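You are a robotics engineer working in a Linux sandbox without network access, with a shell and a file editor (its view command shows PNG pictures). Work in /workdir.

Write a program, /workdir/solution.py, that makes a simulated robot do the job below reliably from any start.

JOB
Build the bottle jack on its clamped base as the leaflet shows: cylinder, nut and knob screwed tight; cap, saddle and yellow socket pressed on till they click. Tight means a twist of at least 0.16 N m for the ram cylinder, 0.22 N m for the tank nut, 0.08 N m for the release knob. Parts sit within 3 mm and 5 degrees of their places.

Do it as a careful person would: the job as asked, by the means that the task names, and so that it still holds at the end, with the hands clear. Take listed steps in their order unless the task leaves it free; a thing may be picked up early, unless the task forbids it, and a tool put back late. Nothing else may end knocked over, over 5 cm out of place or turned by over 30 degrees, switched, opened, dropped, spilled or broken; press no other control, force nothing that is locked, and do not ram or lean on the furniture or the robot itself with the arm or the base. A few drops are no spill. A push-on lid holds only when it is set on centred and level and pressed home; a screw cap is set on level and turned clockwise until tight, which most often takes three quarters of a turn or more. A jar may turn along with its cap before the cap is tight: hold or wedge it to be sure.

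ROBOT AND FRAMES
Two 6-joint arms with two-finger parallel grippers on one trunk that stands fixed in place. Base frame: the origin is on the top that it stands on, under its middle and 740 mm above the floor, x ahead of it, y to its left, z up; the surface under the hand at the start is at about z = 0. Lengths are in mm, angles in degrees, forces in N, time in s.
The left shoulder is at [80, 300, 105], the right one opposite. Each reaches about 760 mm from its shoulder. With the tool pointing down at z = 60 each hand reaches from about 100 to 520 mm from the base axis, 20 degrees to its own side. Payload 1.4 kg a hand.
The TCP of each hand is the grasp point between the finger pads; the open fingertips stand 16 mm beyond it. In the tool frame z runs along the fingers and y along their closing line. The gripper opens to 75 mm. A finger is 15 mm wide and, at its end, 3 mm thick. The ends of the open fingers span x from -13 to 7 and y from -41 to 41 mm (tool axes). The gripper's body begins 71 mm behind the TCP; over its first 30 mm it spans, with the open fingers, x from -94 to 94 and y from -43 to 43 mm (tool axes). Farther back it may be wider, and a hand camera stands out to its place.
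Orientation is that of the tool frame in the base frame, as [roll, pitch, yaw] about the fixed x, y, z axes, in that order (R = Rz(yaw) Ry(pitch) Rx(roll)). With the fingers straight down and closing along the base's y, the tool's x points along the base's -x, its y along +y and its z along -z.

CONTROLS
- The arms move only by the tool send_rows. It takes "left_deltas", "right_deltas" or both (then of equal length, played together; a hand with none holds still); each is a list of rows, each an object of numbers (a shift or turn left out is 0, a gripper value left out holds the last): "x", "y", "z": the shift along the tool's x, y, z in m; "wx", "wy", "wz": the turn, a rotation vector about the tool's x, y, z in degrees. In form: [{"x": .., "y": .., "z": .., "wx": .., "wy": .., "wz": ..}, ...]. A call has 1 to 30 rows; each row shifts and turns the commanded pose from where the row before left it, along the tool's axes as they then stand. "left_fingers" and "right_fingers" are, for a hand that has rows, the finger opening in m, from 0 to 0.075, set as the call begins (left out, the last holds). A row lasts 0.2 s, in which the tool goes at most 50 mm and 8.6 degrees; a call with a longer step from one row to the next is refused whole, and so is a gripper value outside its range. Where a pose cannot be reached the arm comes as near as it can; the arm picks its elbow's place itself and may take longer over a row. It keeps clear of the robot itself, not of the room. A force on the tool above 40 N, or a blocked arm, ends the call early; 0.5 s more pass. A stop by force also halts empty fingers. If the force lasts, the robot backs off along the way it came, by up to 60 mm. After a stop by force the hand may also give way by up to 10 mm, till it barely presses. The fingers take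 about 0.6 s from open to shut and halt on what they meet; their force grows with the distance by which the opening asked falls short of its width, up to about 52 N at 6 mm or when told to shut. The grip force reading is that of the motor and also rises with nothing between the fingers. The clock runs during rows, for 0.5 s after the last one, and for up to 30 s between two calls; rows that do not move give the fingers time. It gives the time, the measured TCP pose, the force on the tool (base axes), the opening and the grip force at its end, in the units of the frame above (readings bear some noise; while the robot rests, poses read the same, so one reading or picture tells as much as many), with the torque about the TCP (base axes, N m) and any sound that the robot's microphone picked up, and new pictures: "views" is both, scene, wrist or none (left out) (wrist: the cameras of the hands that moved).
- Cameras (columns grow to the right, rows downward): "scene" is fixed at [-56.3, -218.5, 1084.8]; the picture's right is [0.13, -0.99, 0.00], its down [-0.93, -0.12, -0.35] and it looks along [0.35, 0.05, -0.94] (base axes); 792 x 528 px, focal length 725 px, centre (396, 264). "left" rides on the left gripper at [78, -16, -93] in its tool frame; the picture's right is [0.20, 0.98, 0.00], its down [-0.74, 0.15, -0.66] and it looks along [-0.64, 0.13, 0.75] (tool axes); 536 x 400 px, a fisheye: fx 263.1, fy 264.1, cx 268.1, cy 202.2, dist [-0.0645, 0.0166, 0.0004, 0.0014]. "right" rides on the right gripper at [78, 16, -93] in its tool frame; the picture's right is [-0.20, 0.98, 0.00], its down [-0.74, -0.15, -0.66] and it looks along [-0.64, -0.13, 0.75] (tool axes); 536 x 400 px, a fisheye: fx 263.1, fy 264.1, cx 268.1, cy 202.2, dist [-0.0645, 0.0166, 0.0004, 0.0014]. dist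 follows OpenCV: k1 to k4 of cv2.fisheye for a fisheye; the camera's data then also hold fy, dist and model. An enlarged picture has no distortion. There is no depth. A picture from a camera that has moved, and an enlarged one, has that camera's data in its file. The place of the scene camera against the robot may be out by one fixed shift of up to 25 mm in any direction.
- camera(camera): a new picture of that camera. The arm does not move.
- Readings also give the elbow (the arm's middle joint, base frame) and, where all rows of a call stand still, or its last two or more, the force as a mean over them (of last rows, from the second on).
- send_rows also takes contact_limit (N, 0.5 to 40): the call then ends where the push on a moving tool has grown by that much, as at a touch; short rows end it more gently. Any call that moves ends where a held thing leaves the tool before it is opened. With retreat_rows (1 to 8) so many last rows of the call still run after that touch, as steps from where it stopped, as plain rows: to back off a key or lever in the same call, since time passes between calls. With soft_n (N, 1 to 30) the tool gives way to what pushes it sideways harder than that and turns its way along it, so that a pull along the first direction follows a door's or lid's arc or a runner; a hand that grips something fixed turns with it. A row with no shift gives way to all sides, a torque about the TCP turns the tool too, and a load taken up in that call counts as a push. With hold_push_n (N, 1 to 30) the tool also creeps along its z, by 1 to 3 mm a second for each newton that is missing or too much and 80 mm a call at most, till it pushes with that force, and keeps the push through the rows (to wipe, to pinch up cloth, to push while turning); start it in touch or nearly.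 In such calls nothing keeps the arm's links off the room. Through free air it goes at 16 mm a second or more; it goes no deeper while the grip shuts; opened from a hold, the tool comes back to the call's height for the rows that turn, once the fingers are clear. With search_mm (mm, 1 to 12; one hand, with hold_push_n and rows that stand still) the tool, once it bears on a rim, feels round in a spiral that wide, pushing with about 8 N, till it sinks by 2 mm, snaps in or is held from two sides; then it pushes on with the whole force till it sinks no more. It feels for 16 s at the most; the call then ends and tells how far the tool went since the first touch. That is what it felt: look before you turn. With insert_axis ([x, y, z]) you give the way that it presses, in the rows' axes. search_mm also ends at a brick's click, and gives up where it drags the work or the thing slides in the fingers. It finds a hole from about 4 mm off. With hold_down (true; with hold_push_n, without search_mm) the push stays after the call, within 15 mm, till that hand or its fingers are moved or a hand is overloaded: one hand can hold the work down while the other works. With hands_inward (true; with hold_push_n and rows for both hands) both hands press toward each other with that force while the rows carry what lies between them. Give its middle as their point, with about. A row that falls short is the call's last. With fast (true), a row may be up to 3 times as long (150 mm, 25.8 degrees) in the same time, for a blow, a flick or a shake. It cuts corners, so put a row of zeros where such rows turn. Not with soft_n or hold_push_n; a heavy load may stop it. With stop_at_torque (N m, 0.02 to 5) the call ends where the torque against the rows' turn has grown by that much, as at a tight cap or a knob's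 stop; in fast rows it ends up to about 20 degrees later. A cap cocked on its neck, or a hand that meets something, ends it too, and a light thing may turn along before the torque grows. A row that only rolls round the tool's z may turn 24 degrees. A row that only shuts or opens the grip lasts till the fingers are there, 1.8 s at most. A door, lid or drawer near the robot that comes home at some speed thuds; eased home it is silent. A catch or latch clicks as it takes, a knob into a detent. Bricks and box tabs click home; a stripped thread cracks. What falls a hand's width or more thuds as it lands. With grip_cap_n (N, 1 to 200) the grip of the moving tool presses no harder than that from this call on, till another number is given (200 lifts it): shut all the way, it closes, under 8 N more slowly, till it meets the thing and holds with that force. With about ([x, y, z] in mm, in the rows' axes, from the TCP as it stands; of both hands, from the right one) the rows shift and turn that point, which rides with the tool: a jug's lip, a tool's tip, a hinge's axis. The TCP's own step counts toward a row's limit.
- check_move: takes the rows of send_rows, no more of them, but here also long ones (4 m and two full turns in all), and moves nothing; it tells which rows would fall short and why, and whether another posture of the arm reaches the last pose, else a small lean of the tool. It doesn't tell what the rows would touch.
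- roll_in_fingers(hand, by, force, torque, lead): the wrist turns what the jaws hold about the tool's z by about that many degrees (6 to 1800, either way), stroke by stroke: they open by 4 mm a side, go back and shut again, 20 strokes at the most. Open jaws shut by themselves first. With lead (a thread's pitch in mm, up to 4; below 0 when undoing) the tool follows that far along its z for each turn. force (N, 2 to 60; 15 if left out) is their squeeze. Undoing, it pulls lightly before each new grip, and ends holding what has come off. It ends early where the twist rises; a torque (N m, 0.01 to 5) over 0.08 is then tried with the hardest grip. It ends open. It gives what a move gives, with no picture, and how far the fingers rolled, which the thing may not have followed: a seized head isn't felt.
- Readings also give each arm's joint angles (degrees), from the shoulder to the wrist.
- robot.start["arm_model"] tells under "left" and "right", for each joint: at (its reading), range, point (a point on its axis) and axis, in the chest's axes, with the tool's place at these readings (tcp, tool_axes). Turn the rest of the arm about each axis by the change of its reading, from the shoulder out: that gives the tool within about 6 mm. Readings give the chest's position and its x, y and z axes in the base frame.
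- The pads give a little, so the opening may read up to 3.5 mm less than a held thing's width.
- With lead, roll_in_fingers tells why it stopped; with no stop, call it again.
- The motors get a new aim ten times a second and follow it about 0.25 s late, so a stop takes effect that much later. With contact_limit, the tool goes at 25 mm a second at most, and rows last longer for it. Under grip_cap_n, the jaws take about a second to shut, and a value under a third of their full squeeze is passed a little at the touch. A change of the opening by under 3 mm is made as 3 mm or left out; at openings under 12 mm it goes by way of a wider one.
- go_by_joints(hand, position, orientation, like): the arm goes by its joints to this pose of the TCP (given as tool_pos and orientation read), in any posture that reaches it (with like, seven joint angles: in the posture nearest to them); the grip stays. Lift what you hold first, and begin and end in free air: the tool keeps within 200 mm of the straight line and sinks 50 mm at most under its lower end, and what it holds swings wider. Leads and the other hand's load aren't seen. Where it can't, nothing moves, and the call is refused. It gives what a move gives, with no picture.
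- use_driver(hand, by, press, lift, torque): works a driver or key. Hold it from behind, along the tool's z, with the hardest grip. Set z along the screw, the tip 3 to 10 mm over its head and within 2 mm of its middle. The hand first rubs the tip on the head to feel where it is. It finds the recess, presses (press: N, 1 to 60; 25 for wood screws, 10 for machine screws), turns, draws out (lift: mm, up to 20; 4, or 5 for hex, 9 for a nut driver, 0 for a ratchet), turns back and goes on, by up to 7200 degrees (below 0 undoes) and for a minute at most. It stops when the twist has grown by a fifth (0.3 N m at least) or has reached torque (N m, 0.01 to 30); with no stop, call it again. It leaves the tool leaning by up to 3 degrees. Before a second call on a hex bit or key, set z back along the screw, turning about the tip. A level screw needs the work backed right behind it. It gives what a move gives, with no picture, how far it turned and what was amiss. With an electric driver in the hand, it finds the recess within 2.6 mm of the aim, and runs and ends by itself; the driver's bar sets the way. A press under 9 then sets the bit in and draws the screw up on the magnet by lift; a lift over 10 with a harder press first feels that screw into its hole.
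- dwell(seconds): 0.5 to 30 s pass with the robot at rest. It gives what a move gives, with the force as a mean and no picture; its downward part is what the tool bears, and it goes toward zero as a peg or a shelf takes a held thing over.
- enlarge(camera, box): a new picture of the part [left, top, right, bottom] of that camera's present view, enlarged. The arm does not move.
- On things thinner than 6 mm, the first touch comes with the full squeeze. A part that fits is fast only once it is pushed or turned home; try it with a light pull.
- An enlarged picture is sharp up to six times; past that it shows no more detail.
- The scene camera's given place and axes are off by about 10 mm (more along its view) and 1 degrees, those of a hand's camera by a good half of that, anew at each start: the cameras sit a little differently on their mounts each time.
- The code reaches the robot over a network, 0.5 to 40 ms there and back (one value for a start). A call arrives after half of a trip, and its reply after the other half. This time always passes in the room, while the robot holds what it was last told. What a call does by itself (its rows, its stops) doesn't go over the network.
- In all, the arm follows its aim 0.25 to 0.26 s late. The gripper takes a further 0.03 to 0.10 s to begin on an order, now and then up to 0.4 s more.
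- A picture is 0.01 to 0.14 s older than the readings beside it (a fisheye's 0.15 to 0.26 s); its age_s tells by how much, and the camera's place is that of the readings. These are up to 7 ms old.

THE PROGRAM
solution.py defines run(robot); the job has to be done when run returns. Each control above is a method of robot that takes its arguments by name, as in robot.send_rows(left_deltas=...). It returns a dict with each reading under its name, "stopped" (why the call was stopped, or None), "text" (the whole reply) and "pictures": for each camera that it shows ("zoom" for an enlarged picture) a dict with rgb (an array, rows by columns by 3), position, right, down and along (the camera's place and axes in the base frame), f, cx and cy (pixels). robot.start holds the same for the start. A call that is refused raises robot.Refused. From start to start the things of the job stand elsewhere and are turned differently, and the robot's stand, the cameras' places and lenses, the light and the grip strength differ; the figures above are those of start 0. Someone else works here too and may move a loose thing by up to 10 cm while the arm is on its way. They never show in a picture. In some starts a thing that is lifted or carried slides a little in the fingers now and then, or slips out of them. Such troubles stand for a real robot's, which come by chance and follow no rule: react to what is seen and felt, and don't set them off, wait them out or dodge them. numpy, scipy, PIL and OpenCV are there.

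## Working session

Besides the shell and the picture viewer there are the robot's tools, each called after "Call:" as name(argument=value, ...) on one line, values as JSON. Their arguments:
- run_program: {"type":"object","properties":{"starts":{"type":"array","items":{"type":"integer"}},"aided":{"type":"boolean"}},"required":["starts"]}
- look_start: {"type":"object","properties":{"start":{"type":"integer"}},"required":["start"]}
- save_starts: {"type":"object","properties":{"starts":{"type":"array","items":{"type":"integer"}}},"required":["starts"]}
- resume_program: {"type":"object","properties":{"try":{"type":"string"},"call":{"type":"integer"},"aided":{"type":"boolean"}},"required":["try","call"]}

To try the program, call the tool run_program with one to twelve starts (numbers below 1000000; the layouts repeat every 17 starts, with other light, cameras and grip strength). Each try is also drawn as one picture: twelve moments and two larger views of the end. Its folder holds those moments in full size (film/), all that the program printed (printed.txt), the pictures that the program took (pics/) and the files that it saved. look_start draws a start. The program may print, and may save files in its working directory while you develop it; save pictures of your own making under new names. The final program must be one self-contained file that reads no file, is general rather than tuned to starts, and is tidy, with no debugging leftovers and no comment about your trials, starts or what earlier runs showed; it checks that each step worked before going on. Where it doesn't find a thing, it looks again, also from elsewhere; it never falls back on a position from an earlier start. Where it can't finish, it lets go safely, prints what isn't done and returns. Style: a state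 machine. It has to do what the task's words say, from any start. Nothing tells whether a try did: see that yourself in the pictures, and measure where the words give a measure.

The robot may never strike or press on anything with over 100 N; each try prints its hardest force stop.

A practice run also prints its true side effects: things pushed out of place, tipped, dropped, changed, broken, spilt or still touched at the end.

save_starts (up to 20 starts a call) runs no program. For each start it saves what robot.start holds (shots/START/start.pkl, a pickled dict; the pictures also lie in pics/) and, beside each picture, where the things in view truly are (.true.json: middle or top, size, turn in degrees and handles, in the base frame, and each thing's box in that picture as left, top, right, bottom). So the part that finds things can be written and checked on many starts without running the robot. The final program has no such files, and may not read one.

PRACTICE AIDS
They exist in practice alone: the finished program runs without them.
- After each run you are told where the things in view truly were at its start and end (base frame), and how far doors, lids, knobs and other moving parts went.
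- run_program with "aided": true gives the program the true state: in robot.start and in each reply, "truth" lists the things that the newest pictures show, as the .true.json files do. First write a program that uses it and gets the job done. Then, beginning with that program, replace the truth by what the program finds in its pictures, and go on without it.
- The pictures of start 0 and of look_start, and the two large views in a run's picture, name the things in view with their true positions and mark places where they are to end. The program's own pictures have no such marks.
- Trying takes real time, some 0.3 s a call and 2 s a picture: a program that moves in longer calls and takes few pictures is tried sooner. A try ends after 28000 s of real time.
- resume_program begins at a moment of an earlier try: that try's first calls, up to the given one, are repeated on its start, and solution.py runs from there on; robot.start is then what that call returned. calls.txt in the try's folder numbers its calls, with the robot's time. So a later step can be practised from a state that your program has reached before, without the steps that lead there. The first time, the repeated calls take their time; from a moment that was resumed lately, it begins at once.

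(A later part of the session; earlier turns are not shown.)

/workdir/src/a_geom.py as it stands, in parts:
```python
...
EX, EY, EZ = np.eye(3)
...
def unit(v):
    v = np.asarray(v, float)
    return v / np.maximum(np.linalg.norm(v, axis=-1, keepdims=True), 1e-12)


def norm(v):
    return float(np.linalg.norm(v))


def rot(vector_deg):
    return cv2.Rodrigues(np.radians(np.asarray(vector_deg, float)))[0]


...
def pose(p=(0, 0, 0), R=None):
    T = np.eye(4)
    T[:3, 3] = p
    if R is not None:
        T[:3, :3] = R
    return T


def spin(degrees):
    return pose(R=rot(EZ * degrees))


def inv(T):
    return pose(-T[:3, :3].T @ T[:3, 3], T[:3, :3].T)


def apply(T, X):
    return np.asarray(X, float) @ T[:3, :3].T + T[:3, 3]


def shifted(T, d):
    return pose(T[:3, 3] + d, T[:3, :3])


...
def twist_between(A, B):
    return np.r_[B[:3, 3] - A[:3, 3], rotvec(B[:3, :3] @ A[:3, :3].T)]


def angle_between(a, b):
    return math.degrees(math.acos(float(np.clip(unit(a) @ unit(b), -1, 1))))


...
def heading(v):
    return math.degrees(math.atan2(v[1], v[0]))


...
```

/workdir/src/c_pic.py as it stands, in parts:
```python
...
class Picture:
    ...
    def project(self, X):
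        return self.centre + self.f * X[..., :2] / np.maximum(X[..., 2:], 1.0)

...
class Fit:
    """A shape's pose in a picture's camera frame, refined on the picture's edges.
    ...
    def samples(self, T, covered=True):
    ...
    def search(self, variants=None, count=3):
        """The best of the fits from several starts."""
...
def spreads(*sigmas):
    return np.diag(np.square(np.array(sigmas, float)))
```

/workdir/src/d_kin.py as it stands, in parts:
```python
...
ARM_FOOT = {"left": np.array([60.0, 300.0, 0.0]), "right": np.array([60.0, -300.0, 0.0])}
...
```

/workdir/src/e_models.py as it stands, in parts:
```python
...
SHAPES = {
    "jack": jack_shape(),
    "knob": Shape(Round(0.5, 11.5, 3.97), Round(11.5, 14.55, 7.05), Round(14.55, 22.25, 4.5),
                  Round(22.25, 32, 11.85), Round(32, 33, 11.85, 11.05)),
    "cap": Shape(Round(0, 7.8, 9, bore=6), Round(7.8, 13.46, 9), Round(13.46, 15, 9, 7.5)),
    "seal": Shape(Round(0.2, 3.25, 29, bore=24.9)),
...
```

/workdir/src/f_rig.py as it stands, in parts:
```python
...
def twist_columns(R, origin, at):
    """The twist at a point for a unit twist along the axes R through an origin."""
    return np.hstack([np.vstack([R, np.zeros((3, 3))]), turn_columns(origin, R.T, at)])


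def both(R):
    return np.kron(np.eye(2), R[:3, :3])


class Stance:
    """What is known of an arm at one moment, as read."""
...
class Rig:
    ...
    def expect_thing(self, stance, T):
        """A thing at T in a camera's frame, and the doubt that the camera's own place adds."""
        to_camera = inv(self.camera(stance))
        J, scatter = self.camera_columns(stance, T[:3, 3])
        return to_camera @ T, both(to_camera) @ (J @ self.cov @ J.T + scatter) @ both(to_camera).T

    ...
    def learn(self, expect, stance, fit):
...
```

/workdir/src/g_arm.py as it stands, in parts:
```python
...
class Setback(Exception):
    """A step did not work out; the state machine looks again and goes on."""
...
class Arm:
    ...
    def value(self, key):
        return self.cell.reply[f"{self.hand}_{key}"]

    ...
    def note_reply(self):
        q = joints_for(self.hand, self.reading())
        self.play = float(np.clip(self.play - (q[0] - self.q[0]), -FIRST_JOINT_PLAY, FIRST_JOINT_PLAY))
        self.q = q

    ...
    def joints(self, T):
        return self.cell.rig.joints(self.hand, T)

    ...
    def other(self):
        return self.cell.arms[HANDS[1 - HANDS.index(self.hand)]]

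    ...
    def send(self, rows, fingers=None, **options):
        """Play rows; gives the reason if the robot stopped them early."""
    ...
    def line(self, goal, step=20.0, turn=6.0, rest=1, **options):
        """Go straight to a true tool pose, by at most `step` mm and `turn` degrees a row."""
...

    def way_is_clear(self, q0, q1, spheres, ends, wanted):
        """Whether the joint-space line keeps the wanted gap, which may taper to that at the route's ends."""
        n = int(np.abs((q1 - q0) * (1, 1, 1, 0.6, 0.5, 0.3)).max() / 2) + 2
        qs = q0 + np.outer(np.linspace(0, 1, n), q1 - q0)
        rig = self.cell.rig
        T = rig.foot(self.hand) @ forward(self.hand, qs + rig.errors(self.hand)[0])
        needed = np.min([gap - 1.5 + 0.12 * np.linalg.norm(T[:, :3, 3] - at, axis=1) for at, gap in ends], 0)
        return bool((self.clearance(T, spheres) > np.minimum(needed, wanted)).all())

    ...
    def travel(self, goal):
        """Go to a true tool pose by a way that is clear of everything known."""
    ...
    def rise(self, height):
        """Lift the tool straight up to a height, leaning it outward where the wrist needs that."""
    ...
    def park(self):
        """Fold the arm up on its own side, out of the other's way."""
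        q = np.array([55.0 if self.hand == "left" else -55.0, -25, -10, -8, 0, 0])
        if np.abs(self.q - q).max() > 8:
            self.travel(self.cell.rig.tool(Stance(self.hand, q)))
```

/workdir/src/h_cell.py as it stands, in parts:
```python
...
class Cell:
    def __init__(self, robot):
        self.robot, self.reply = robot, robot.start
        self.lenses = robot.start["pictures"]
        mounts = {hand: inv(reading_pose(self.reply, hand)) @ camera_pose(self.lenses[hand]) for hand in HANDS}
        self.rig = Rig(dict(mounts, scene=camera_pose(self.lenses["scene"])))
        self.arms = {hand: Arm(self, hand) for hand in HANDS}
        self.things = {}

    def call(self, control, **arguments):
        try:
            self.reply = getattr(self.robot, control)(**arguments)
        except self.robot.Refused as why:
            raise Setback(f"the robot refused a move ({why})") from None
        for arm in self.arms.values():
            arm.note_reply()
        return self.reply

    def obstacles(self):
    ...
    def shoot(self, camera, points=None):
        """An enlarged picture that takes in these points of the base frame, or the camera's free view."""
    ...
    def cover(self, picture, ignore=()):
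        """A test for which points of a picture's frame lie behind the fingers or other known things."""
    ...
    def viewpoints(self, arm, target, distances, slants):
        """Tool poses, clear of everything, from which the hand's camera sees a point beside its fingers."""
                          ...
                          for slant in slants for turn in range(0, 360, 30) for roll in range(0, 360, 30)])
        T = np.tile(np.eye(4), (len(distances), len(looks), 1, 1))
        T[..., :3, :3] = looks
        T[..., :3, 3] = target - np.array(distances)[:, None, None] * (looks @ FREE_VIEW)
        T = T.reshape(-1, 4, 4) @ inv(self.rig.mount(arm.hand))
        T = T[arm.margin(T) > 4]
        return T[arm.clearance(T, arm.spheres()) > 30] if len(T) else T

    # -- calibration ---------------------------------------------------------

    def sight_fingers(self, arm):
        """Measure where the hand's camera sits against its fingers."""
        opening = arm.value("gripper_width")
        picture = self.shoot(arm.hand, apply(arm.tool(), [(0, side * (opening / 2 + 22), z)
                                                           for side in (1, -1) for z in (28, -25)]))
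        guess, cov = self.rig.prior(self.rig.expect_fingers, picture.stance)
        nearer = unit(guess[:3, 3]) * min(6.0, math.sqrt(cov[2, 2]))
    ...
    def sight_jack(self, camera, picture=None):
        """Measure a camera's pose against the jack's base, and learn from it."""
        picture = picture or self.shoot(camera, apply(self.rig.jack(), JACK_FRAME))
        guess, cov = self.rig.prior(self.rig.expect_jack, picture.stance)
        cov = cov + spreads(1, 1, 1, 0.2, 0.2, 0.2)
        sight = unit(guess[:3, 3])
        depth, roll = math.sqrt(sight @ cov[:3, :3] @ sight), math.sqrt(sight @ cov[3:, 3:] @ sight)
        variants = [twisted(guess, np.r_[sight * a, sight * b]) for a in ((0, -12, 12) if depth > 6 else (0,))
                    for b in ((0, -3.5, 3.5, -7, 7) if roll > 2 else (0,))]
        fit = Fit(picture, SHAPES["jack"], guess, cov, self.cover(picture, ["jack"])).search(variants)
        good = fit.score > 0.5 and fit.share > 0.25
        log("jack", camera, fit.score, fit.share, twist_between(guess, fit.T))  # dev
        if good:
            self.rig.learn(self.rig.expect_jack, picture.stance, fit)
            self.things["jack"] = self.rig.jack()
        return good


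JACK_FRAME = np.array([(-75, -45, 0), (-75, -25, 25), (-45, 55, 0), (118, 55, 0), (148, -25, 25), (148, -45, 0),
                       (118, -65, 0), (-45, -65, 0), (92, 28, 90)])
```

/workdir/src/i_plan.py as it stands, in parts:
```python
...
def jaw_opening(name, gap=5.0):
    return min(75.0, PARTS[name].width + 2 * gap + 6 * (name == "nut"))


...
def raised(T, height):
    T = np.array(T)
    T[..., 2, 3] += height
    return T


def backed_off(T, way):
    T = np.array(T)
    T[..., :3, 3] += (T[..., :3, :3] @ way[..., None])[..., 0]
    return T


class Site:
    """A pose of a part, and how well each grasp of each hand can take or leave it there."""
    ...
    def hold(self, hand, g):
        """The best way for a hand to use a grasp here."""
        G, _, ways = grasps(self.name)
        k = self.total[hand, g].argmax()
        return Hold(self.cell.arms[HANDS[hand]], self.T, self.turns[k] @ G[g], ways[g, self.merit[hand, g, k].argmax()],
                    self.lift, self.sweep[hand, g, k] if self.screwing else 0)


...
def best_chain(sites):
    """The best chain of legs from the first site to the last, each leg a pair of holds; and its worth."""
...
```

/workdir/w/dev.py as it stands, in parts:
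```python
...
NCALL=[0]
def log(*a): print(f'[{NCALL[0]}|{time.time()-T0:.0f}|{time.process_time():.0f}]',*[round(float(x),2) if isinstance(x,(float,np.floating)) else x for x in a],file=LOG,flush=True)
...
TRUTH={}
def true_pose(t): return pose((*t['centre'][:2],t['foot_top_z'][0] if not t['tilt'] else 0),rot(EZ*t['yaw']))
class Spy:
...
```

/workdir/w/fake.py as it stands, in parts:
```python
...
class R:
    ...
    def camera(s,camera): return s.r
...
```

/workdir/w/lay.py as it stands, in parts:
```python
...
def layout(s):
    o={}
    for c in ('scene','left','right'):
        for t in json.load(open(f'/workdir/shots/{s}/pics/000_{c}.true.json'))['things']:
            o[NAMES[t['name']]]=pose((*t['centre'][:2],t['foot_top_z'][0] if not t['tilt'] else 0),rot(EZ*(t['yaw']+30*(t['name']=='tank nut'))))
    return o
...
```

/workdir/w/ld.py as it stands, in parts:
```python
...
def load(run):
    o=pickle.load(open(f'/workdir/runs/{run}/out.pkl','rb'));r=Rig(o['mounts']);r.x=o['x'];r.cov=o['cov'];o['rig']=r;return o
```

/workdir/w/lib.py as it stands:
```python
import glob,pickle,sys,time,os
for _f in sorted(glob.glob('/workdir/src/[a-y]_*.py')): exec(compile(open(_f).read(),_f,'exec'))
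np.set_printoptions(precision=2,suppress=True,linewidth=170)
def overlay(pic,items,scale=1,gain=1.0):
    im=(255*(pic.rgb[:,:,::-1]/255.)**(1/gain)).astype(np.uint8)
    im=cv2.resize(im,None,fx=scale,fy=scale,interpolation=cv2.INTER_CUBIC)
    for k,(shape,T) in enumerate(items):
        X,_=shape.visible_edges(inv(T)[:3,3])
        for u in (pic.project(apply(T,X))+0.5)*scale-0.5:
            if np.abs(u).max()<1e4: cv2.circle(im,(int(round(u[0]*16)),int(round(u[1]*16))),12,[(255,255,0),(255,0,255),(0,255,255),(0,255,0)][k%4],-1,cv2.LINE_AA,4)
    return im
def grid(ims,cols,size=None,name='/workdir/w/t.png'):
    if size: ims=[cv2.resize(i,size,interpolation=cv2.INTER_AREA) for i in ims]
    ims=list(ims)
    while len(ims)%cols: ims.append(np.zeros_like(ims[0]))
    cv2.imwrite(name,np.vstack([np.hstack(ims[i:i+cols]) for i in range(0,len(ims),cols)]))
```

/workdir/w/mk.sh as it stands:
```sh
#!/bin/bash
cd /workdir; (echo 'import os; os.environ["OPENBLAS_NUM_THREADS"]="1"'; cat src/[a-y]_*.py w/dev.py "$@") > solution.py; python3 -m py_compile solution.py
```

```bash
cd /workdir && python3 - <<'E'
s=open('/workdir/src/g_arm.py').read()
s=s.replace('''    def way_is_clear(''','''    def nudge(self, goal, point, **options):
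        """Move so that a point riding with the tool gets to where the goal puts it; small turns are let be."""
        tool = self.tool()
        turn = twist_between(tool, goal)[3:]
        R = rot(turn * (norm(turn) > 0.7)) @ tool[:3, :3]
        return self.line(pose(apply(goal, point) - R @ point, R), step=6, rest=2, **options)

    def settle(self, goal, point=np.zeros(3), tolerance=0.8, tries=6):
        """Work the joints' friction out of the tool's place; height counts for less."""
        for _ in range(tries):
            if norm((apply(goal, point) - apply(self.tool(), point)) * (1, 1, 0.7)) < tolerance:
                break
            self.nudge(goal, point)

    def down(self):
        """Straight down, in the tool's axes."""
        return [float(v) for v in -self.tool()[2, :3]]

    def push(self, force, rows=6, **options):
        return self.send([{}] * rows, hold_push_n=force, insert_axis=self.down(), **options)

    def jaws(self, opening, squeeze=200):
        self.send([{}] * 3, fingers=opening, grip_cap_n=squeeze)
        return self.value("gripper_width")

    def way_is_clear(''')
open('/workdir/src/g_arm.py','w').write(s)
s=open('/workdir/src/h_cell.py').read()
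s=s.replace('''    # -- calibration ---''','''    def sight(self, camera, name, T, cov, picture=None):
        """A thing's pose as one camera sees it, given where it should be; None if it is not there."""
        shape = SHAPES[name]
        spare = 3 + 2.5 * np.sqrt(cov.diagonal()[:3])
        picture = picture or self.shoot(camera, apply(T, shape.corners) + unit(
            (shape.corners - shape.middle) @ T[:3, :3].T) * spare)
        guess, doubt = self.rig.expect_thing(picture.stance, T)
        eye = self.rig.camera(picture.stance)
        fit = Fit(picture, shape, guess, 2 * doubt + both(eye).T @ cov @ both(eye), self.cover(picture, [name])).search()
        log("sight", camera, name, fit.score, fit.share, twist_between(T, eye @ fit.T))  # dev
        keep(picture, name, fit)  # dev
        return eye @ fit.T if fit.score > 0.42 and fit.share > 0.15 else None

    def sight_held(self, arm, slide, pivot):
        """Measure how a hand holds its part, which may have slid (mm) and pivoted (degrees) between the pads."""
        shape, mount = SHAPES[arm.held], self.rig.mount(arm.hand)
        picture = self.shoot(arm.hand, apply(arm.tool() @ arm.grip, shape.corners + unit(shape.corners - shape.middle) * (2 + slide)))
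        lever = both(mount).T @ twist_columns(np.eye(3), 4 * EZ, arm.grip[:3, 3])
        cov = lever @ spreads(slide, 0.4, slide, 0.5, pivot, 0.5) @ lever.T
        variants = [inv(mount) @ pose(4 * EZ, rot(EY * a)) @ pose(-4 * EZ) @ arm.grip
                    for a in sorted(range(-3 * int(pivot / 1.2), 3 * int(pivot / 1.2) + 1, 3), key=abs)]
        fit = Fit(picture, shape, variants[0], cov, self.cover(picture, [arm.held])).search(variants)
        log("held", arm.held, fit.score, fit.share, twist_between(arm.tool() @ arm.grip, arm.tool() @ mount @ fit.T))  # dev
        keep(picture, arm.held + "_held", fit)  # dev
        if fit.score > 0.42:
            arm.grip = mount @ fit.T
        return fit.score > 0.42

    # -- calibration ---''')
s=s.replace('''            self.things["jack"] = self.rig.jack()
        return good
''','''            self.things["jack"] = self.rig.jack()
            self.things.update({name: self.rig.jack() @ T for name, T in self.built.items()})
            return self.rig.camera(picture.stance) @ fit.T
        return None
''').replace('''        self.things = {}
''','''        self.things, self.built = {}, {}
''').replace('''        if good:
            self.rig.learn(self.rig.expect_jack''','''        keep(picture, "jack", fit)  # dev
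        if good:
            self.rig.learn(self.rig.expect_jack''').replace('''        for arm in self.arms.values():
            arm.note_reply()
''','''        for arm in self.arms.values():
            arm.note_reply()
        trace(self, control, arguments)  # dev
''')
open('/workdir/src/h_cell.py','w').write(s)
s=open('/workdir/w/dev.py').read()
s=s.replace("rot(EZ*t['yaw'])","rot(EZ*(t['yaw']+30*(t['name']=='tank nut')))")
s+='''
def keep(pic,name,fit):
    os.makedirs('ov',exist_ok=True)
    im=(255*(pic.rgb[:,:,::-1]/255.)**(1/1.4)).astype(np.uint8)
    X,_=fit.samples(fit.T)
    for u in pic.project(X): cv2.circle(im,(int(round(u[0]*16)),int(round(u[1]*16))),14,(255,255,0),-1,cv2.LINE_AA,4)
    cv2.putText(im,f'{NCALL[0]} {name} {fit.score:.2f}',(5,25),0,.9,(255,0,255),2)
    cv2.imwrite(f'ov/{NCALL[0]:04d}_{name}.jpg',im)
def trace(c,control,k):
    h='left' if 'left_deltas' in k or k.get('hand')=='left' else 'right';a=c.arms[h];r=c.reply
    T=a.tool() if a.held is None else a.tool()@a.grip
    if 'jack' in c.things: T=inv(c.things['jack'])@T
    o={q:(round(v,3) if isinstance(v,float) else v) for q,v in k.items() if q not in('left_deltas','right_deltas','insert_axis','about')}
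    extra=[l for l in r['text'].split('\\n') if not l.startswith(('left_','right_','chest','t:','truth'))]
    log('   >',h[0],len(k.get(h+'_deltas',[])),' '.join(f'{q.split("_")[-2 if q.endswith(("_n","_mm")) else -1]}={v}' for q,v in o.items()),r['t'],T[:3,3].round(1),'tilt',np.degrees(T[:2,2]).round(1),'F',np.array(r.get(h+'_mean force') or r[h+'_ft_force']).round(1),'Tz',r[h+'_wrist_torque'][2],'w',a.value('gripper_width'),a.value('grip_force'),*[e[:130] for e in extra])
def snapshot(c,tag):
    r=c.rig
    pickle.dump(dict(call=NCALL[0],lenses=c.lenses,mounts=r.mounts,x=r.x,mean=r.mean,cov=r.cov,s=[(s['expect'].__name__,None if s['stance'] is None else s['stance'].__dict__,s['fit']) for s in r.sightings],things=c.things,built=c.built,truth=TRUTH,arms={h:(a.play,a.load,a.held,a.grip) for h,a in c.arms.items()}),open(f'state_{tag}.pkl','wb'))
    log('SNAPSHOT',tag,NCALL[0])
def restore(robot,path):
    d=pickle.load(open(path,'rb'));robot.start=dict(robot.start,pictures=d['lenses']);c=Cell(robot);r=c.rig
    r.mounts,r.x,r.mean,r.cov=d['mounts'],d['x'],d['mean'],d['cov'];c.things,c.built=d['things'],d['built'];NCALL[0]=d['call'];TRUTH.update(d['truth'])
    for e,st,f in d['s']:
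        s=None
        if st: s=Stance(st['hand'],st['q']);s.__dict__.update(st)
        r.sightings.append(dict(expect=getattr(r,e),stance=s,fit=f,x=None))
    for h,v in d['arms'].items(): a=c.arms[h];a.play,a.load,a.held,a.grip=v
    return c
'''
open('/workdir/w/dev.py','w').write(s)
s=open('/workdir/w/lib.py').read()
s+="def log(*a): print(*[round(float(x),2) if isinstance(x,(float,np.floating)) else x for x in a])\ndef keep(*a): pass\ndef trace(*a): pass\n"
open('/workdir/w/lib.py','w').write(s)
E
cat > src/k_work.py <<'E'
# ---------------------------------------------------------------------------
# Handling: take a part, set it on its seat, fasten it, let go
# ---------------------------------------------------------------------------

def resting(across, yaw=3.0):
    """How far a thing that stands on the table may be off."""
    return spreads(across, across, 0.3, 0.2, 0.2, yaw)


def take(cell, name, hold):
    """Look at a part from close by, grip it and lift it."""
    arm, part = hold.arm, PARTS[name]
    arm.jaws(jaw_opening(name, 8))
    arm.travel(backed_off(hold.tool(), hold.way))
    for share, doubt in ((0.4, 5.0), (0.0, 1.5)):
        seen = cell.sight(arm.hand, name, hold.part, resting(doubt))
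        if seen is None:
            raise Setback(f"the {name} is not where it was")
        hold.part = cell.things[name] = seen
        if share:
            arm.settle(backed_off(hold.tool(), hold.way * 0.8), tolerance=2, tries=2)
        arm.line(backed_off(hold.tool(), hold.way * share + unit(hold.way) * 2), step=8)
    arm.settle(hold.tool())
    width = arm.jaws(0, part.squeeze)
    if not part.width - 6 < width < part.width + 3:
        raise Setback(f"the fingers did not close on the {name}")
    seen = cell.sight(arm.hand, name, hold.part, spreads(1, 1, 0.3, 0.7, 0.7, 3))
    arm.held, arm.grip, arm.load = name, inv(arm.tool()) @ (hold.part if seen is None else seen), part.mass
    del cell.things[name]
    arm.line(raised(arm.tool(), hold.lift + 6), step=6)
    cell.sight_held(arm, 1, 1)


def find_seat(cell, arm, name):
    """The part's seat as this hand's camera sees it from where it is."""
    part = PARTS[name]
    jack = cell.sight_jack(arm.hand)
    jack = cell.rig.jack() if jack is None else jack
    seat = jack @ pose(part.seat)
    if part.onto != "jack":
        under = jack @ cell.built[part.onto]
        seen = cell.sight(arm.hand, part.onto, under, spreads(0.5, 0.5, 0.3, 0.2, 0.2, 0.1))
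        if seen is not None:
            top = SHAPES[part.onto].high * EZ
            seat = shifted(seat, (apply(seen, top) - apply(under, top)) * (1, 1, 0))
    return seat


def tool_over(arm, seat, height):
    """The tool pose that puts the held part straight over its seat, at about the tool's present heading."""
    lying = inv(seat) @ arm.tool() @ arm.grip
    turn = 0.0 if arm.held == "socket" else heading(lying[:3, 0])
    return seat @ pose(height * EZ) @ spin(turn) @ inv(arm.grip)


def height_over(arm, seat):
    return (inv(seat) @ arm.tool() @ arm.grip)[2, 3]


def lower(arm, seat, height, step):
    """Bring the held part down its seat's axis, correcting its course at each step."""
    while True:
        now = height_over(arm, seat)
        arm.nudge(tool_over(arm, seat, max(height, now - step)), arm.grip[:3, 3])
        if now - step <= height:
            return


def set_on(cell, name, hold):
    arm, part = hold.arm, PARTS[name]
    arm.travel(raised(hold.tool(), hold.lift))
    cell.sight_held(arm, 2, 2)
    seat = find_seat(cell, arm, name)
    lower(arm, seat, part.clear + 8, 10)
    lower(arm, seat, part.fine + 5, 20)
    cell.sight_held(arm, 0.5, 0.5)
    seat = find_seat(cell, arm, name)
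    for _ in range(10):
        off = (inv(seat) @ arm.tool() @ arm.grip)[:3, 3]
        if norm(off[:2]) < 0.4 and off[2] < part.fine + 2.5:
            break
        arm.nudge(tool_over(arm, seat, min(off[2], max(off[2] - 1.5, part.fine + 1.5))), arm.grip[:3, 3])
    log("aligned", off, (inv(cell.rig.jack()) @ seat)[:3, 3])  # dev
    arm.push(4, 8)
    return seat


def let_go(cell, name, hold):
    arm = hold.arm
    cell.things[name] = arm.tool() @ arm.grip
    arm.push(1, 6)
    arm.jaws(jaw_opening(name))
    arm.held, arm.load = None, 0.0
    arm.line(backed_off(arm.tool(), hold.way), step=8)


def stroke(arm, axis_point, degrees, **options):
    """Turn the tool about the upright through a point, clockwise from above."""
    n = math.ceil(abs(degrees) / 6)
    row = dict(zip(("wx", "wy", "wz"), (float(v * degrees / n) for v in arm.down())))
    return arm.send([row] * n + [{}] * 2, about=[float(v) for v in apply(inv(arm.tool()), axis_point)], **options)


E
cat > w/exp4.py <<'E'
def boot(robot):
    c=Cell(robot);rng=np.random.default_rng(0)
    for a in c.arms.values(): a.rise(220)
    for a in c.arms.values(): a.park()
    robot.camera(camera='scene')
    for n,t in TRUTH.items(): c.things[n]=true_pose(t)
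    J=c.things['stand']@pose((-238,-50,0));c.rig.x[:3]=c.rig.mean[:3]=[J[0,3],J[1,3],heading(J[:3,0])];c.rig.cov[:3,:3]=spreads(25,25,3)
    c.things['jack']=J
    for a in sorted(c.arms.values(),key=lambda a:norm(ARM_FOOT[a.hand]-J[:3,3])):
        V=c.viewpoints(a,apply(c.rig.jack(),(36,0,20)),(260,330,400),(15,35,55))
        for i in range(6):
            try: a.travel(V[rng.integers(len(V))])
            except Setback as e: log(e);continue
            if i<2: a.jaws((25,75)[i]);c.sight_fingers(a)
            c.sight_jack(a.hand)
        a.park()
    return c
def locate(c,n):
    T=true_pose(TRUTH[n]);a=c.arms['left' if T[1,3]>0 else 'right'];a.other().park()
    V=c.viewpoints(a,apply(T,SHAPES[n].middle),(220,280,340),(20,40))
    a.travel(V[np.argmin(np.abs(a.joints(V)-a.q).max(1))])
    S=c.sight(a.hand,n,T,resting(14))
    d=(S-T)[:3,3]*(1,1,0)
    for m,t in TRUTH.items():
        if m not in c.built: c.things[m]=shifted(true_pose(t),d)
    c.things[n]=S
def show(c,n):
    c.robot.camera(camera='scene');t=TRUTH[n];log('TRUTH',n,t['call'],t['centre'],t['yaw'],t['tilt'],t['foot_top_z'],{k:v for k,v in t.items() if k not in('name','centre','size','yaw','tilt','foot_top_z','call','box')})
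def step(c,n):
    p=PARTS[n];locate(c,n)
    legs,w=best_chain([Site(c,n,c.things[n],28 if n in('ram','plunger') else 15),Site(c,n,c.rig.jack()@pose(p.seat),p.clear+HOVER,True)])
    A,B=legs[0];a=A.arm;log('PLAN',n,a.hand,w,angle_between(A.grasp[:3,2],-EZ),A.grasp[2,3],B.sweep)
    a.other().park();take(c,n,A);seat=set_on(c,n,B)
    snapshot(c,n+'_set');show(c,n)
    if height_over(a,seat)>p.fine-1.2 and p.finish!='screw': a.push(8,4,search_mm=3)
    if p.finish=='screw':
        if n=='nut': a.push(4,10)
        for i in range(30):
            top=a.tool();pt=apply(a.tool()@a.grip,p.heights[0]*EZ)
            st=stroke(a,pt,B.sweep if n!='nut' else B.sweep//60*60,hold_push_n=4,insert_axis=a.down(),stop_at_torque=p.torque*1.5);show(c,n)
            if st: break
            z=a.tool()[2,3];a.push(1,4)
            a.jaws(jaw_opening(n));stroke(a,pt,-(B.sweep if n!='nut' else B.sweep//60*60));top[2,3]=z;a.settle(top,tries=3);a.jaws(0,p.squeeze)
    elif p.finish=='press':
        for f in (10,16,22,28): a.push(f,6)
    else:
        for i in range(3): a.push(4,20)
    let_go(c,n,B);show(c,n)
    J=c.sight_jack(a.hand);S=c.sight(a.hand,n,c.things[n],spreads(1,1,3,1,1,10))
    c.built[n]=inv(J if J is not None else c.rig.jack())@(S if S is not None else c.things[n]);log('BUILT',n,twist_between(pose(p.seat),c.built[n]))
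def run(robot):
    robot=Spy(robot)
    c=restore(robot,RESUME) if RESUME else boot(robot)
    try:
        for n in PARTS:
            if n in c.built or n not in STEPS: continue
            snapshot(c,n);step(c,n)
    except Exception:
        import traceback;log(traceback.format_exc())
E
echo "RESUME=None;STEPS=['knob','cap','seal']" > w/cfg.py; w/mk.sh w/exp4.py w/cfg.py
```

```text
(no output)
```

Call:
run_program(starts=[0], aided=true)

```text
start 0: the program ran to its end; ended at 561 s after 318 calls; force stops 0; side effects: none; picture: runs/010_start0/film.png
truly, at the start (base frame, mm): tank seal middle [282.0, -246.0, 14.0], turned -81.0 degrees; jack ram middle [345.0, 170.0, 77.0], turned -59.0 degrees; oil tank middle [410.0, 345.0, 50.0], turned -23.0 degrees; pump plunger middle [295.0, 140.0, 36.0], turned -59.0 degrees; overload valve cap middle [285.0, -39.0, 8.0], turned 4.0 degrees; release knob middle [260.0, -119.0, 17.0], turned 131.0 degrees; ram cylinder middle [442.0, -23.0, 56.0], turned 68.0 degrees; tank nut middle [113.0, 35.0, 12.0], turned -74.0 degrees; jack saddle middle [210.0, -67.0, 8.0], turned 104.0 degrees; handle socket middle [484.0, 89.0, 16.0], turned -169.0 degrees; valve stand middle [430.0, -200.0, 11.0], turned -90.0 degrees; tube rack middle [351.0, 174.0, 13.0], turned -59.0 degrees; seal rest middle [282.0, -246.0, 6.0], turned -81.0 degrees; leaflet middle [599.0, -386.0, 133.0], turned -84.0 degrees
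truly, at the end (base frame, mm): tank seal middle [374.0, 36.0, 20.0], turned -15.0 degrees; jack ram middle [345.0, 170.0, 77.0], turned -59.0 degrees; oil tank middle [410.0, 345.0, 50.0], turned -23.0 degrees; pump plunger middle [295.0, 140.0, 36.0], turned -59.0 degrees; overload valve cap middle [408.0, -14.0, 32.0], turned 47.0 degrees; release knob middle [334.0, -14.0, 39.0], turned 142.0 degrees; ram cylinder middle [442.0, -23.0, 56.0], turned 66.0 degrees; tank nut middle [113.0, 35.0, 12.0], turned -74.0 degrees; jack saddle middle [210.0, -67.0, 8.0], turned 104.0 degrees; handle socket middle [484.0, 89.0, 16.0], turned -169.0 degrees; tube rack middle [351.0, 174.0, 13.0], turned -59.0 degrees; valve stand middle [430.0, -200.0, 11.0], turned -90.0 degrees; seal rest middle [282.0, -246.0, 6.0], turned -81.0 degrees
```

```bash
cd /workdir && sed -n '/SNAPSHOT knob /,$p' runs/010_start0/log.txt | tr -s ' ' | cut -c1-230 | head -80
```

```text
[41|45|3] SNAPSHOT knob 41
[42|46|3] > r 14 88.3 [ 252.2 -130.5 173.3] tilt [-32.8 -0.5] F [-2.6 -0.3 -1.6] Tz 0.01 w 74.5 0.1 right joints allow a turn about the tool's z of: [70.0, -160.0]
[43|47|3] sight right knob 0.61 1.0 [-6.87 9.17 -1.18 -0.15 0.09 0.12]
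[43|48|4] PLAN knob right -1.0 10.0 34.88 120
[44|49|4] > r 3 cap=200 fingers=0.04 91.1 [ 252.3 -130.3 172.8] tilt [-32.8 -0.6] F [-0.7 0.1 -0.2] Tz 0.01 w 39.4 0.0 right joints allow a turn about the tool's z of: [70.0, -160.0]
[45|50|4] > r 16 94.8 [ 156.9 -122. 64.1] tilt [-6.3 7.5] F [-0.2 0.1 0.7] Tz -0.01 w 39.4 0.0 right joints allow a turn about the tool's z of: [120.0, -120.0]
[46|51|4] sight right knob 0.54 1.0 [ 4.09 -0.5 0.47 0.27 -0.44 0.1 ]
[47|52|4] > r 4 96.3 [ 158. -120.1 58.3] tilt [-6.3 7.6] F [-0.4 0.7 0.9] Tz -0.02 w 39.4 0.2 right joints allow a turn about the tool's z of: [120.0, -120.0]
[48|52|4] > r 3 97.4 [ 158.9 -118.7 56.6] tilt [-6.2 7.5] F [-1.5 -0.9 -0.1] Tz -0.04 w 39.4 0.1 right joints allow a turn about the tool's z of: [130.0, -120.0]
[49|53|4] > r 3 98.5 [ 156.2 -114.1 48.4] tilt [-6.6 8.2] F [0.2 0. 2. ] Tz -0.03 w 39.4 0.0 right joints allow a turn about the tool's z of: [130.0, -120.0]
[50|53|4] sight right knob 0.51 1.0 [ 0.17 0.28 -0.34 0.15 -0.18 0.1 ]
[51|54|4] > r 3 99.8 [ 157.1 -114.3 35.6] tilt [-6.7 8.3] F [-1.6 0.4 -0.1] Tz -0.02 w 39.4 0.1 right joints allow a turn about the tool's z of: [130.0, -120.0]
[52|54|4] > r 3 100.9 [ 156.4 -113.5 34.2] tilt [-6.7 8.3] F [-0.2 -0.3 1. ] Tz 0.0 w 39.4 0.1 right joints allow a turn about the tool's z of: [130.0, -120.0]
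[53|55|4] > r 3 102.0 [ 155.9 -114.5 33.1] tilt [-6.7 8.2] F [1. 0.2 0.5] Tz 0.03 w 39.4 0.0 right joints allow a turn about the tool's z of: [120.0, -120.0]
[54|56|4] > r 3 cap=20 fingers=0.0 104.2 [ 155.8 -115.3 32.5] tilt [-6.6 8.1] F [0.4 0.3 0.2] Tz -0.01 w 22.8 20.3 right joints allow a turn about the tool's z of: [120.0, -120.0]
[55|57|4] sight right knob 0.56 0.75 [0.08 0.42 0.11 0.18 0.13 0.06]
[56|58|4] > r 5 105.8 [ 154.6 -113.7 18.5] tilt [ 0.2 -0.1] F [ 0.7 0.4 -0.8] Tz 0.02 w 22.8 20.4 right joints allow a turn about the tool's z of: [120.0, -120.0]
[57|58|4] held knob 0.53 0.76 [-0.15 -0.17 0.29 -0. -0.07 -0. ]
[58|60|5] > r 9 108.2 [ 49. -36.5 53.9] tilt [ 0.7 -0.5] F [-0.3 0.7 -0.8] Tz -0.01 w 22.8 20.5 right joints allow a turn about the tool's z of: [120.0, -120.0]
[59|61|5] held knob 0.53 0.75 [ 0.04 0.09 -0.16 0.03 0.16 0. ]
[60|62|5] jack right 0.77 0.85 [-0.39 0.13 0.18 -0.07 0.04 -0.04]
[61|63|5] > r 4 109.8 [ 49.9 -41.5 41.2] tilt [-0.2 0.5] F [1.5 1.3 0.2] Tz 0.0 w 22.8 20.3 right joints allow a turn about the tool's z of: [120.0, -120.0]
[62|63|5] > r 3 111.0 [ 49.7 -41.2 42.4] tilt [-0.1 0.4] F [-1.5 -0.9 -1.3] Tz -0.01 w 22.8 20.5 right joints allow a turn about the tool's z of: [120.0, -120.0]
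[63|64|5] > r 3 112.1 [ 49.3 -39.8 40.7] tilt [0. 0.3] F [-0.3 0.3 0.3] Tz -0.03 w 22.8 20.5 right joints allow a turn about the tool's z of: [120.0, -120.0]
[64|65|5] held knob 0.52 0.75 [ 0.04 0.03 -0.07 0.03 0.02 -0. ]
[65|66|5] jack right 0.75 0.79 [-0.36 -0.09 0.03 -0.05 0.05 -0.08]
[66|66|5] > r 3 113.4 [ 50.2 -40.1 38.3] tilt [-0.1 0.5] F [0.9 1.5 0.4] Tz -0.01 w 22.8 20.1 right joints allow a turn about the tool's z of: [120.0, -120.0]
[67|67|5] > r 3 114.6 [ 50.1 -39.6 37.4] tilt [-0.1 0.3] F [0. 0.8 0.3] Tz 0.01 w 22.8 20.4 right joints allow a turn about the tool's z of: [120.0, -120.0]
[68|68|5] > r 3 115.7 [ 50.7 -40. 35.5] tilt [-0.2 0.4] F [0.3 0.2 0.2] Tz -0.04 w 22.8 20.3 right joints allow a turn about the tool's z of: [120.0, -120.0]
[69|69|5] > r 3 116.8 [ 50.7 -40. 35.5] tilt [-0.2 0.4] F [0.5 0.1 0.1] Tz -0.02 w 22.8 20.2 right joints allow a turn about the tool's z of: [120.0, -120.0]
[70|69|5] > r 3 118.0 [ 50.5 -39.7 35.3] tilt [-0.1 0.3] F [-1.3 -1. -0.4] Tz 0.0 w 22.8 20.4 right joints allow a turn about the tool's z of: [120.0, -120.0]
[70|69|5] aligned [ 0.18 0.17 12.95] [ 50.28 -39.84 22.4 ]
[71|71|5] > r 8 push=4 120.1 [ 49.5 -38.8 28.7] tilt [ 0.3 -0. ] F [1.1 1.8 3.6] Tz 0.02 w 22.8 20.4 right joints allow a turn about the tool's z of: [120.0, -120.0]
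[71|71|5] SNAPSHOT knob_set 71
[72|71|5] TRUTH knob 72 [334.0, -14.0, 46.0] 135.0 0 [30.0, 63.0] {}
[73|76|5] > r 22 push=4 torque=0.12 125.9 [ 51.8 -39. 27.5] tilt [-0.2 -0.8] F [-0. 0.6 7.6] Tz 0.03 w 22.8 20.3 right joints allow a turn about the tool's z of: [0.0, -240.0]
[74|76|5] TRUTH knob 74 [334.0, -14.0, 46.0] 16.0 0 [29.0, 62.0] {}
[75|77|5] > r 4 push=1 127.3 [ 51.9 -38.9 27.6] tilt [-0.2 -0.8] F [-1.6 -1. 4.4] Tz 0.04 w 22.8 20.1 right joints allow a turn about the tool's z of: [0.0, -240.0]
[76|78|5] > r 3 cap=200 fingers=0.034 128.6 [ 50.5 -35.6 16.7] tilt [-0.4 -0.5] F [-1.2 -0.7 0.7] Tz 0.02 w 34.0 0.0 right joints allow a turn about the tool's z of: [0.0, -240.0]
[77|80|5] > r 22 133.5 [ 48.4 -41. 14.6] tilt [-0. 0.4] F [-0.4 -0.6 -0.1] Tz 0.01 w 34.0 0.1 right joints allow a turn about the tool's z of: [120.0, -120.0]
[78|80|5] > r 5 135.1 [ 49.4 -41. 25.2] tilt [-0.3 0.6] F [-0.5 -0.8 -1.3] Tz 0.01 w 34.0 0.1 right joints allow a turn about the tool's z of: [120.0, -120.0]
[79|81|5] > r 3 136.2 [ 48.9 -38.9 28.3] tilt [0.7 0. ] F [ 0.7 1.4 -0.8] Tz 0.0 w 34.0 0.0 right joints allow a turn about the tool's z of: [120.0, -120.0]
[80|82|5] > r 3 cap=20 fingers=0.0 137.9 [ 49.5 -39.3 29.9] tilt [0.5 0.3] F [-1.2 -1.4 -0.1] Tz 0.0 w 22.8 18.6 right joints allow a turn about the tool's z of: [120.0, -120.0]
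[81|85|5] > r 22 push=4 torque=0.12 143.3 [ 51.1 -38.7 28.4] tilt [ 0.7 -1.6] F [-1.9 -1.3 7. ] Tz 0.02 w 23.1 18.6 right joints allow a turn about the tool's z of: [0.0, -240.0]
[82|86|5] TRUTH knob 82 [334.0, -14.0, 45.0] -102.0 0 [29.0, 62.0] {}
[83|87|5] > r 4 push=1 144.6 [ 51.1 -38.7 28.5] tilt [ 0.7 -1.6] F [-2.7 -2.4 4.2] Tz 0.05 w 23.1 19.3 right joints allow a turn about the tool's z of: [0.0, -240.0]
[84|88|5] > r 3 cap=200 fingers=0.034 146.0 [ 47.9 -34.2 21.1] tilt [ 0.8 -1.9] F [-1.2 -0.6 2. ] Tz 0.05 w 34.0 0.2 right joints allow a turn about the tool's z of: [0.0, -240.0]
[85|90|5] > r 22 150.9 [ 49.9 -45. 15. ] tilt [0.4 2.2] F [ 0. 0.2 -0.9] Tz -0.03 w 34.0 0.2 right joints allow a turn about the tool's z of: [120.0, -120.0]
[86|91|5] > r 5 152.4 [ 48.8 -40.5 26.2] tilt [0.5 1.1] F [ 1.3 1.6 -0.7] Tz -0.01 w 34.0 0.1 right joints allow a turn about the tool's z of: [120.0, -120.0]
[87|91|5] > r 3 153.6 [ 49.1 -38.7 29.5] tilt [0.6 0.1] F [2.4 3. 0.7] Tz 0.01 w 34.0 0.0 right joints allow a turn about the tool's z of: [120.0, -120.0]
[88|91|5] > r 3 154.7 [ 49.6 -39.6 27.9] tilt [0.5 0.2] F [2.2 1.8 0.6] Tz 0.01 w 34.0 0.1 right joints allow a turn about the tool's z of: [120.0, -120.0]
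[89|92|5] > r 3 cap=20 fingers=0.0 156.4 [ 50.7 -39.7 28.5] tilt [ 0.3 -0. ] F [0.7 0. 0. ] Tz -0.03 w 23.1 17.5 right joints allow a turn about the tool's z of: [120.0, -120.0]
[90|96|5] > r 22 push=4 torque=0.12 162.2 [ 49.9 -39.2 27. ] tilt [ 0.7 -1.5] F [0.2 0.8 6.4] Tz 0.03 w 23.1 18.1 right joints allow a turn about the tool's z of: [0.0, -240.0]
[91|97|5] TRUTH knob 91 [334.0, -14.0, 45.0] 139.0 0 [28.0, 61.0] {}
[92|98|5] > r 4 push=1 163.6 [ 49.9 -39.2 27. ] tilt [ 0.7 -1.5] F [-1.5 -1.4 3.9] Tz 0.02 w 23.1 18.1 right joints allow a turn about the tool's z of: [0.0, -240.0]
[93|98|5] > r 3 cap=200 fingers=0.034 164.7 [ 47.4 -35.3 17.7] tilt [ 0.6 -1.5] F [-1. -0.7 1.5] Tz 0.03 w 34.0 0.1 right joints allow a turn about the tool's z of: [0.0, -240.0]
[94|100|5] > r 22 169.6 [ 52.4 -48.2 14.3] tilt [0.3 2.4] F [-0.3 -0.6 -0.5] Tz -0.01 w 34.0 0.0 right joints allow a turn about the tool's z of: [120.0, -120.0]
[95|101|5] > r 5 171.2 [ 51.4 -41. 23.4] tilt [0. 0.5] F [ 0.3 -0. -1.3] Tz -0.03 w 34.0 0.0 right joints allow a turn about the tool's z of: [120.0, -120.0]
[96|101|5] > r 3 172.3 [ 50.2 -40. 27.4] tilt [0.2 0.3] F [-0.1 -0.6 -1. ] Tz 0.04 w 34.0 0.1 right joints allow a turn about the tool's z of: [120.0, -120.0]
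[97|102|5] > r 3 cap=20 fingers=0.0 174.2 [ 49.7 -39.1 28.2] tilt [0.4 0. ] F [-0.4 -1.1 -0.1] Tz 0.0 w 23.1 18.8 right joints allow a turn about the tool's z of: [120.0, -120.0]
[98|106|5] > r 22 push=4 torque=0.12 180.0 [ 51.6 -38.9 26.9] tilt [-0.1 -1.6] F [-1.5 -1.6 6.2] Tz 0.04 w 23.1 19.2 right joints allow a turn about the tool's z of: [0.0, -240.0]
[99|107|5] TRUTH knob 99 [334.0, -14.0, 44.0] 20.0 0 [28.0, 61.0] {}
[100|108|5] > r 4 push=1 181.4 [ 51.7 -38.9 27. ] tilt [-0.2 -1.5] F [-1.7 -1.6 5. ] Tz -0.02 w 23.1 19.6 right joints allow a turn about the tool's z of: [0.0, -240.0]
[101|109|5] > r 3 cap=200 fingers=0.034 182.7 [ 51.1 -35.9 13.4] tilt [-0.8 -1.2] F [-1.2 -1.1 0.7] Tz -0.01 w 34.0 0.2 right joints allow a turn about the tool's z of: [0.0, -240.0]
[102|111|5] > r 22 187.6 [ 48.1 -41.6 12.7] tilt [1.7 0.9] F [-2.1 -2.3 -0.8] Tz -0.02 w 34.0 0.1 right joints allow a turn about the tool's z of: [120.0, -120.0]
[103|111|5] > r 5 189.2 [ 48.6 -39.6 27. ] tilt [0.9 0.4] F [-1.5 -1.7 -1.2] Tz -0.02 w 34.0 0.1 right joints allow a turn about the tool's z of: [120.0, -120.0]
[104|111|5] > r 3 190.3 [ 49.2 -40.1 26.4] tilt [0.8 0.5] F [ 0.7 1.1 -0. ] Tz 0.01 w 34.0 0.0 right joints allow a turn about the tool's z of: [120.0, -110.0]
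[105|112|5] > r 3 191.5 [ 48.9 -39.8 27.4] tilt [0.9 0.4] F [-0.1 -0.4 -0.4] Tz 0.03 w 34.0 0.0 right joints allow a turn about the tool's z of: [120.0, -110.0]
[106|113|5] > r 3 cap=20 fingers=0.0 193.2 [ 49.8 -38.9 26.6] tilt [ 0.5 -0.1] F [ 0. -0.2 -0. ] Tz 0.03 w 23.1 18.6 right joints allow a turn about the tool's z of: [120.0, -110.0]
[107|117|5] > r 22 push=4 torque=0.12 198.9 [ 51.2 -38.8 25.5] tilt [-0. -1.8] F [-1.5 -1.4 6. ] Tz 0.01 w 23.1 18.5 right joints allow a turn about the tool's z of: [0.0, -240.0]
[108|118|5] TRUTH knob 108 [334.0, -14.0, 44.0] -99.0 0 [28.0, 61.0] {}
[109|119|5] > r 4 push=1 200.3 [ 51.2 -38.9 25.4] tilt [-0. -1.8] F [-2.2 -2. 4.1] Tz 0.04 w 23.1 19.2 right joints allow a turn about the tool's z of: [0.0, -240.0]
[110|120|5] > r 3 cap=200 fingers=0.034 201.6 [ 48.7 -35.8 15.9] tilt [-0.2 -1.6] F [-1.7 -1.6 1.6] Tz -0.02 w 34.0 0.0 right joints allow a turn about the tool's z of: [0.0, -240.0]
[111|122|5] > r 22 206.6 [ 50.1 -43.8 13.4] tilt [1.1 1.7] F [-1.2 -1.3 -0.1] Tz -0.02 w 34.0 0.0 right joints allow a turn about the tool's z of: [120.0, -110.0]
[112|122|5] > r 5 208.1 [ 49.1 -39.9 23.3] tilt [0.4 0.2] F [-0.5 -1. -1. ] Tz 0.0 w 34.0 0.1 right joints allow a turn about the tool's z of: [120.0, -110.0]
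[113|123|5] > r 3 209.2 [ 49.8 -40.5 23.9] tilt [0.3 0.4] F [-1.3 -1. -1.4] Tz -0.01 w 34.0 0.0 right joints allow a turn about the tool's z of: [120.0, -110.0]
[114|123|5] > r 3 210.4 [ 49.3 -40.1 26.8] tilt [0.4 0.3] F [-1.6 -1.3 -1.2] Tz 0.02 w 34.0 0.0 right joints allow a turn about the tool's z of: [120.0, -110.0]
[115|124|5] > r 3 cap=20 fingers=0.0 212.1 [ 49.1 -40.1 26.8] tilt [0.5 0.3] F [ 0. -0.2 0.2] Tz -0.01 w 23.1 18.3 right joints allow a turn about the tool's z of: [120.0, -110.0]
[116|128|5] > r 22 push=4 torque=0.12 217.9 [ 51.1 -38.5 25.3] tilt [ 0.5 -1.6] F [-1.5 -0.9 6.4] Tz 0.02 w 23.1 19.3 right joints allow a turn about the tool's z of: [0.0, -240.0]
[117|129|5] TRUTH knob 117 [334.0, -14.0, 44.0] 143.0 0 [27.0, 60.0] {}
```

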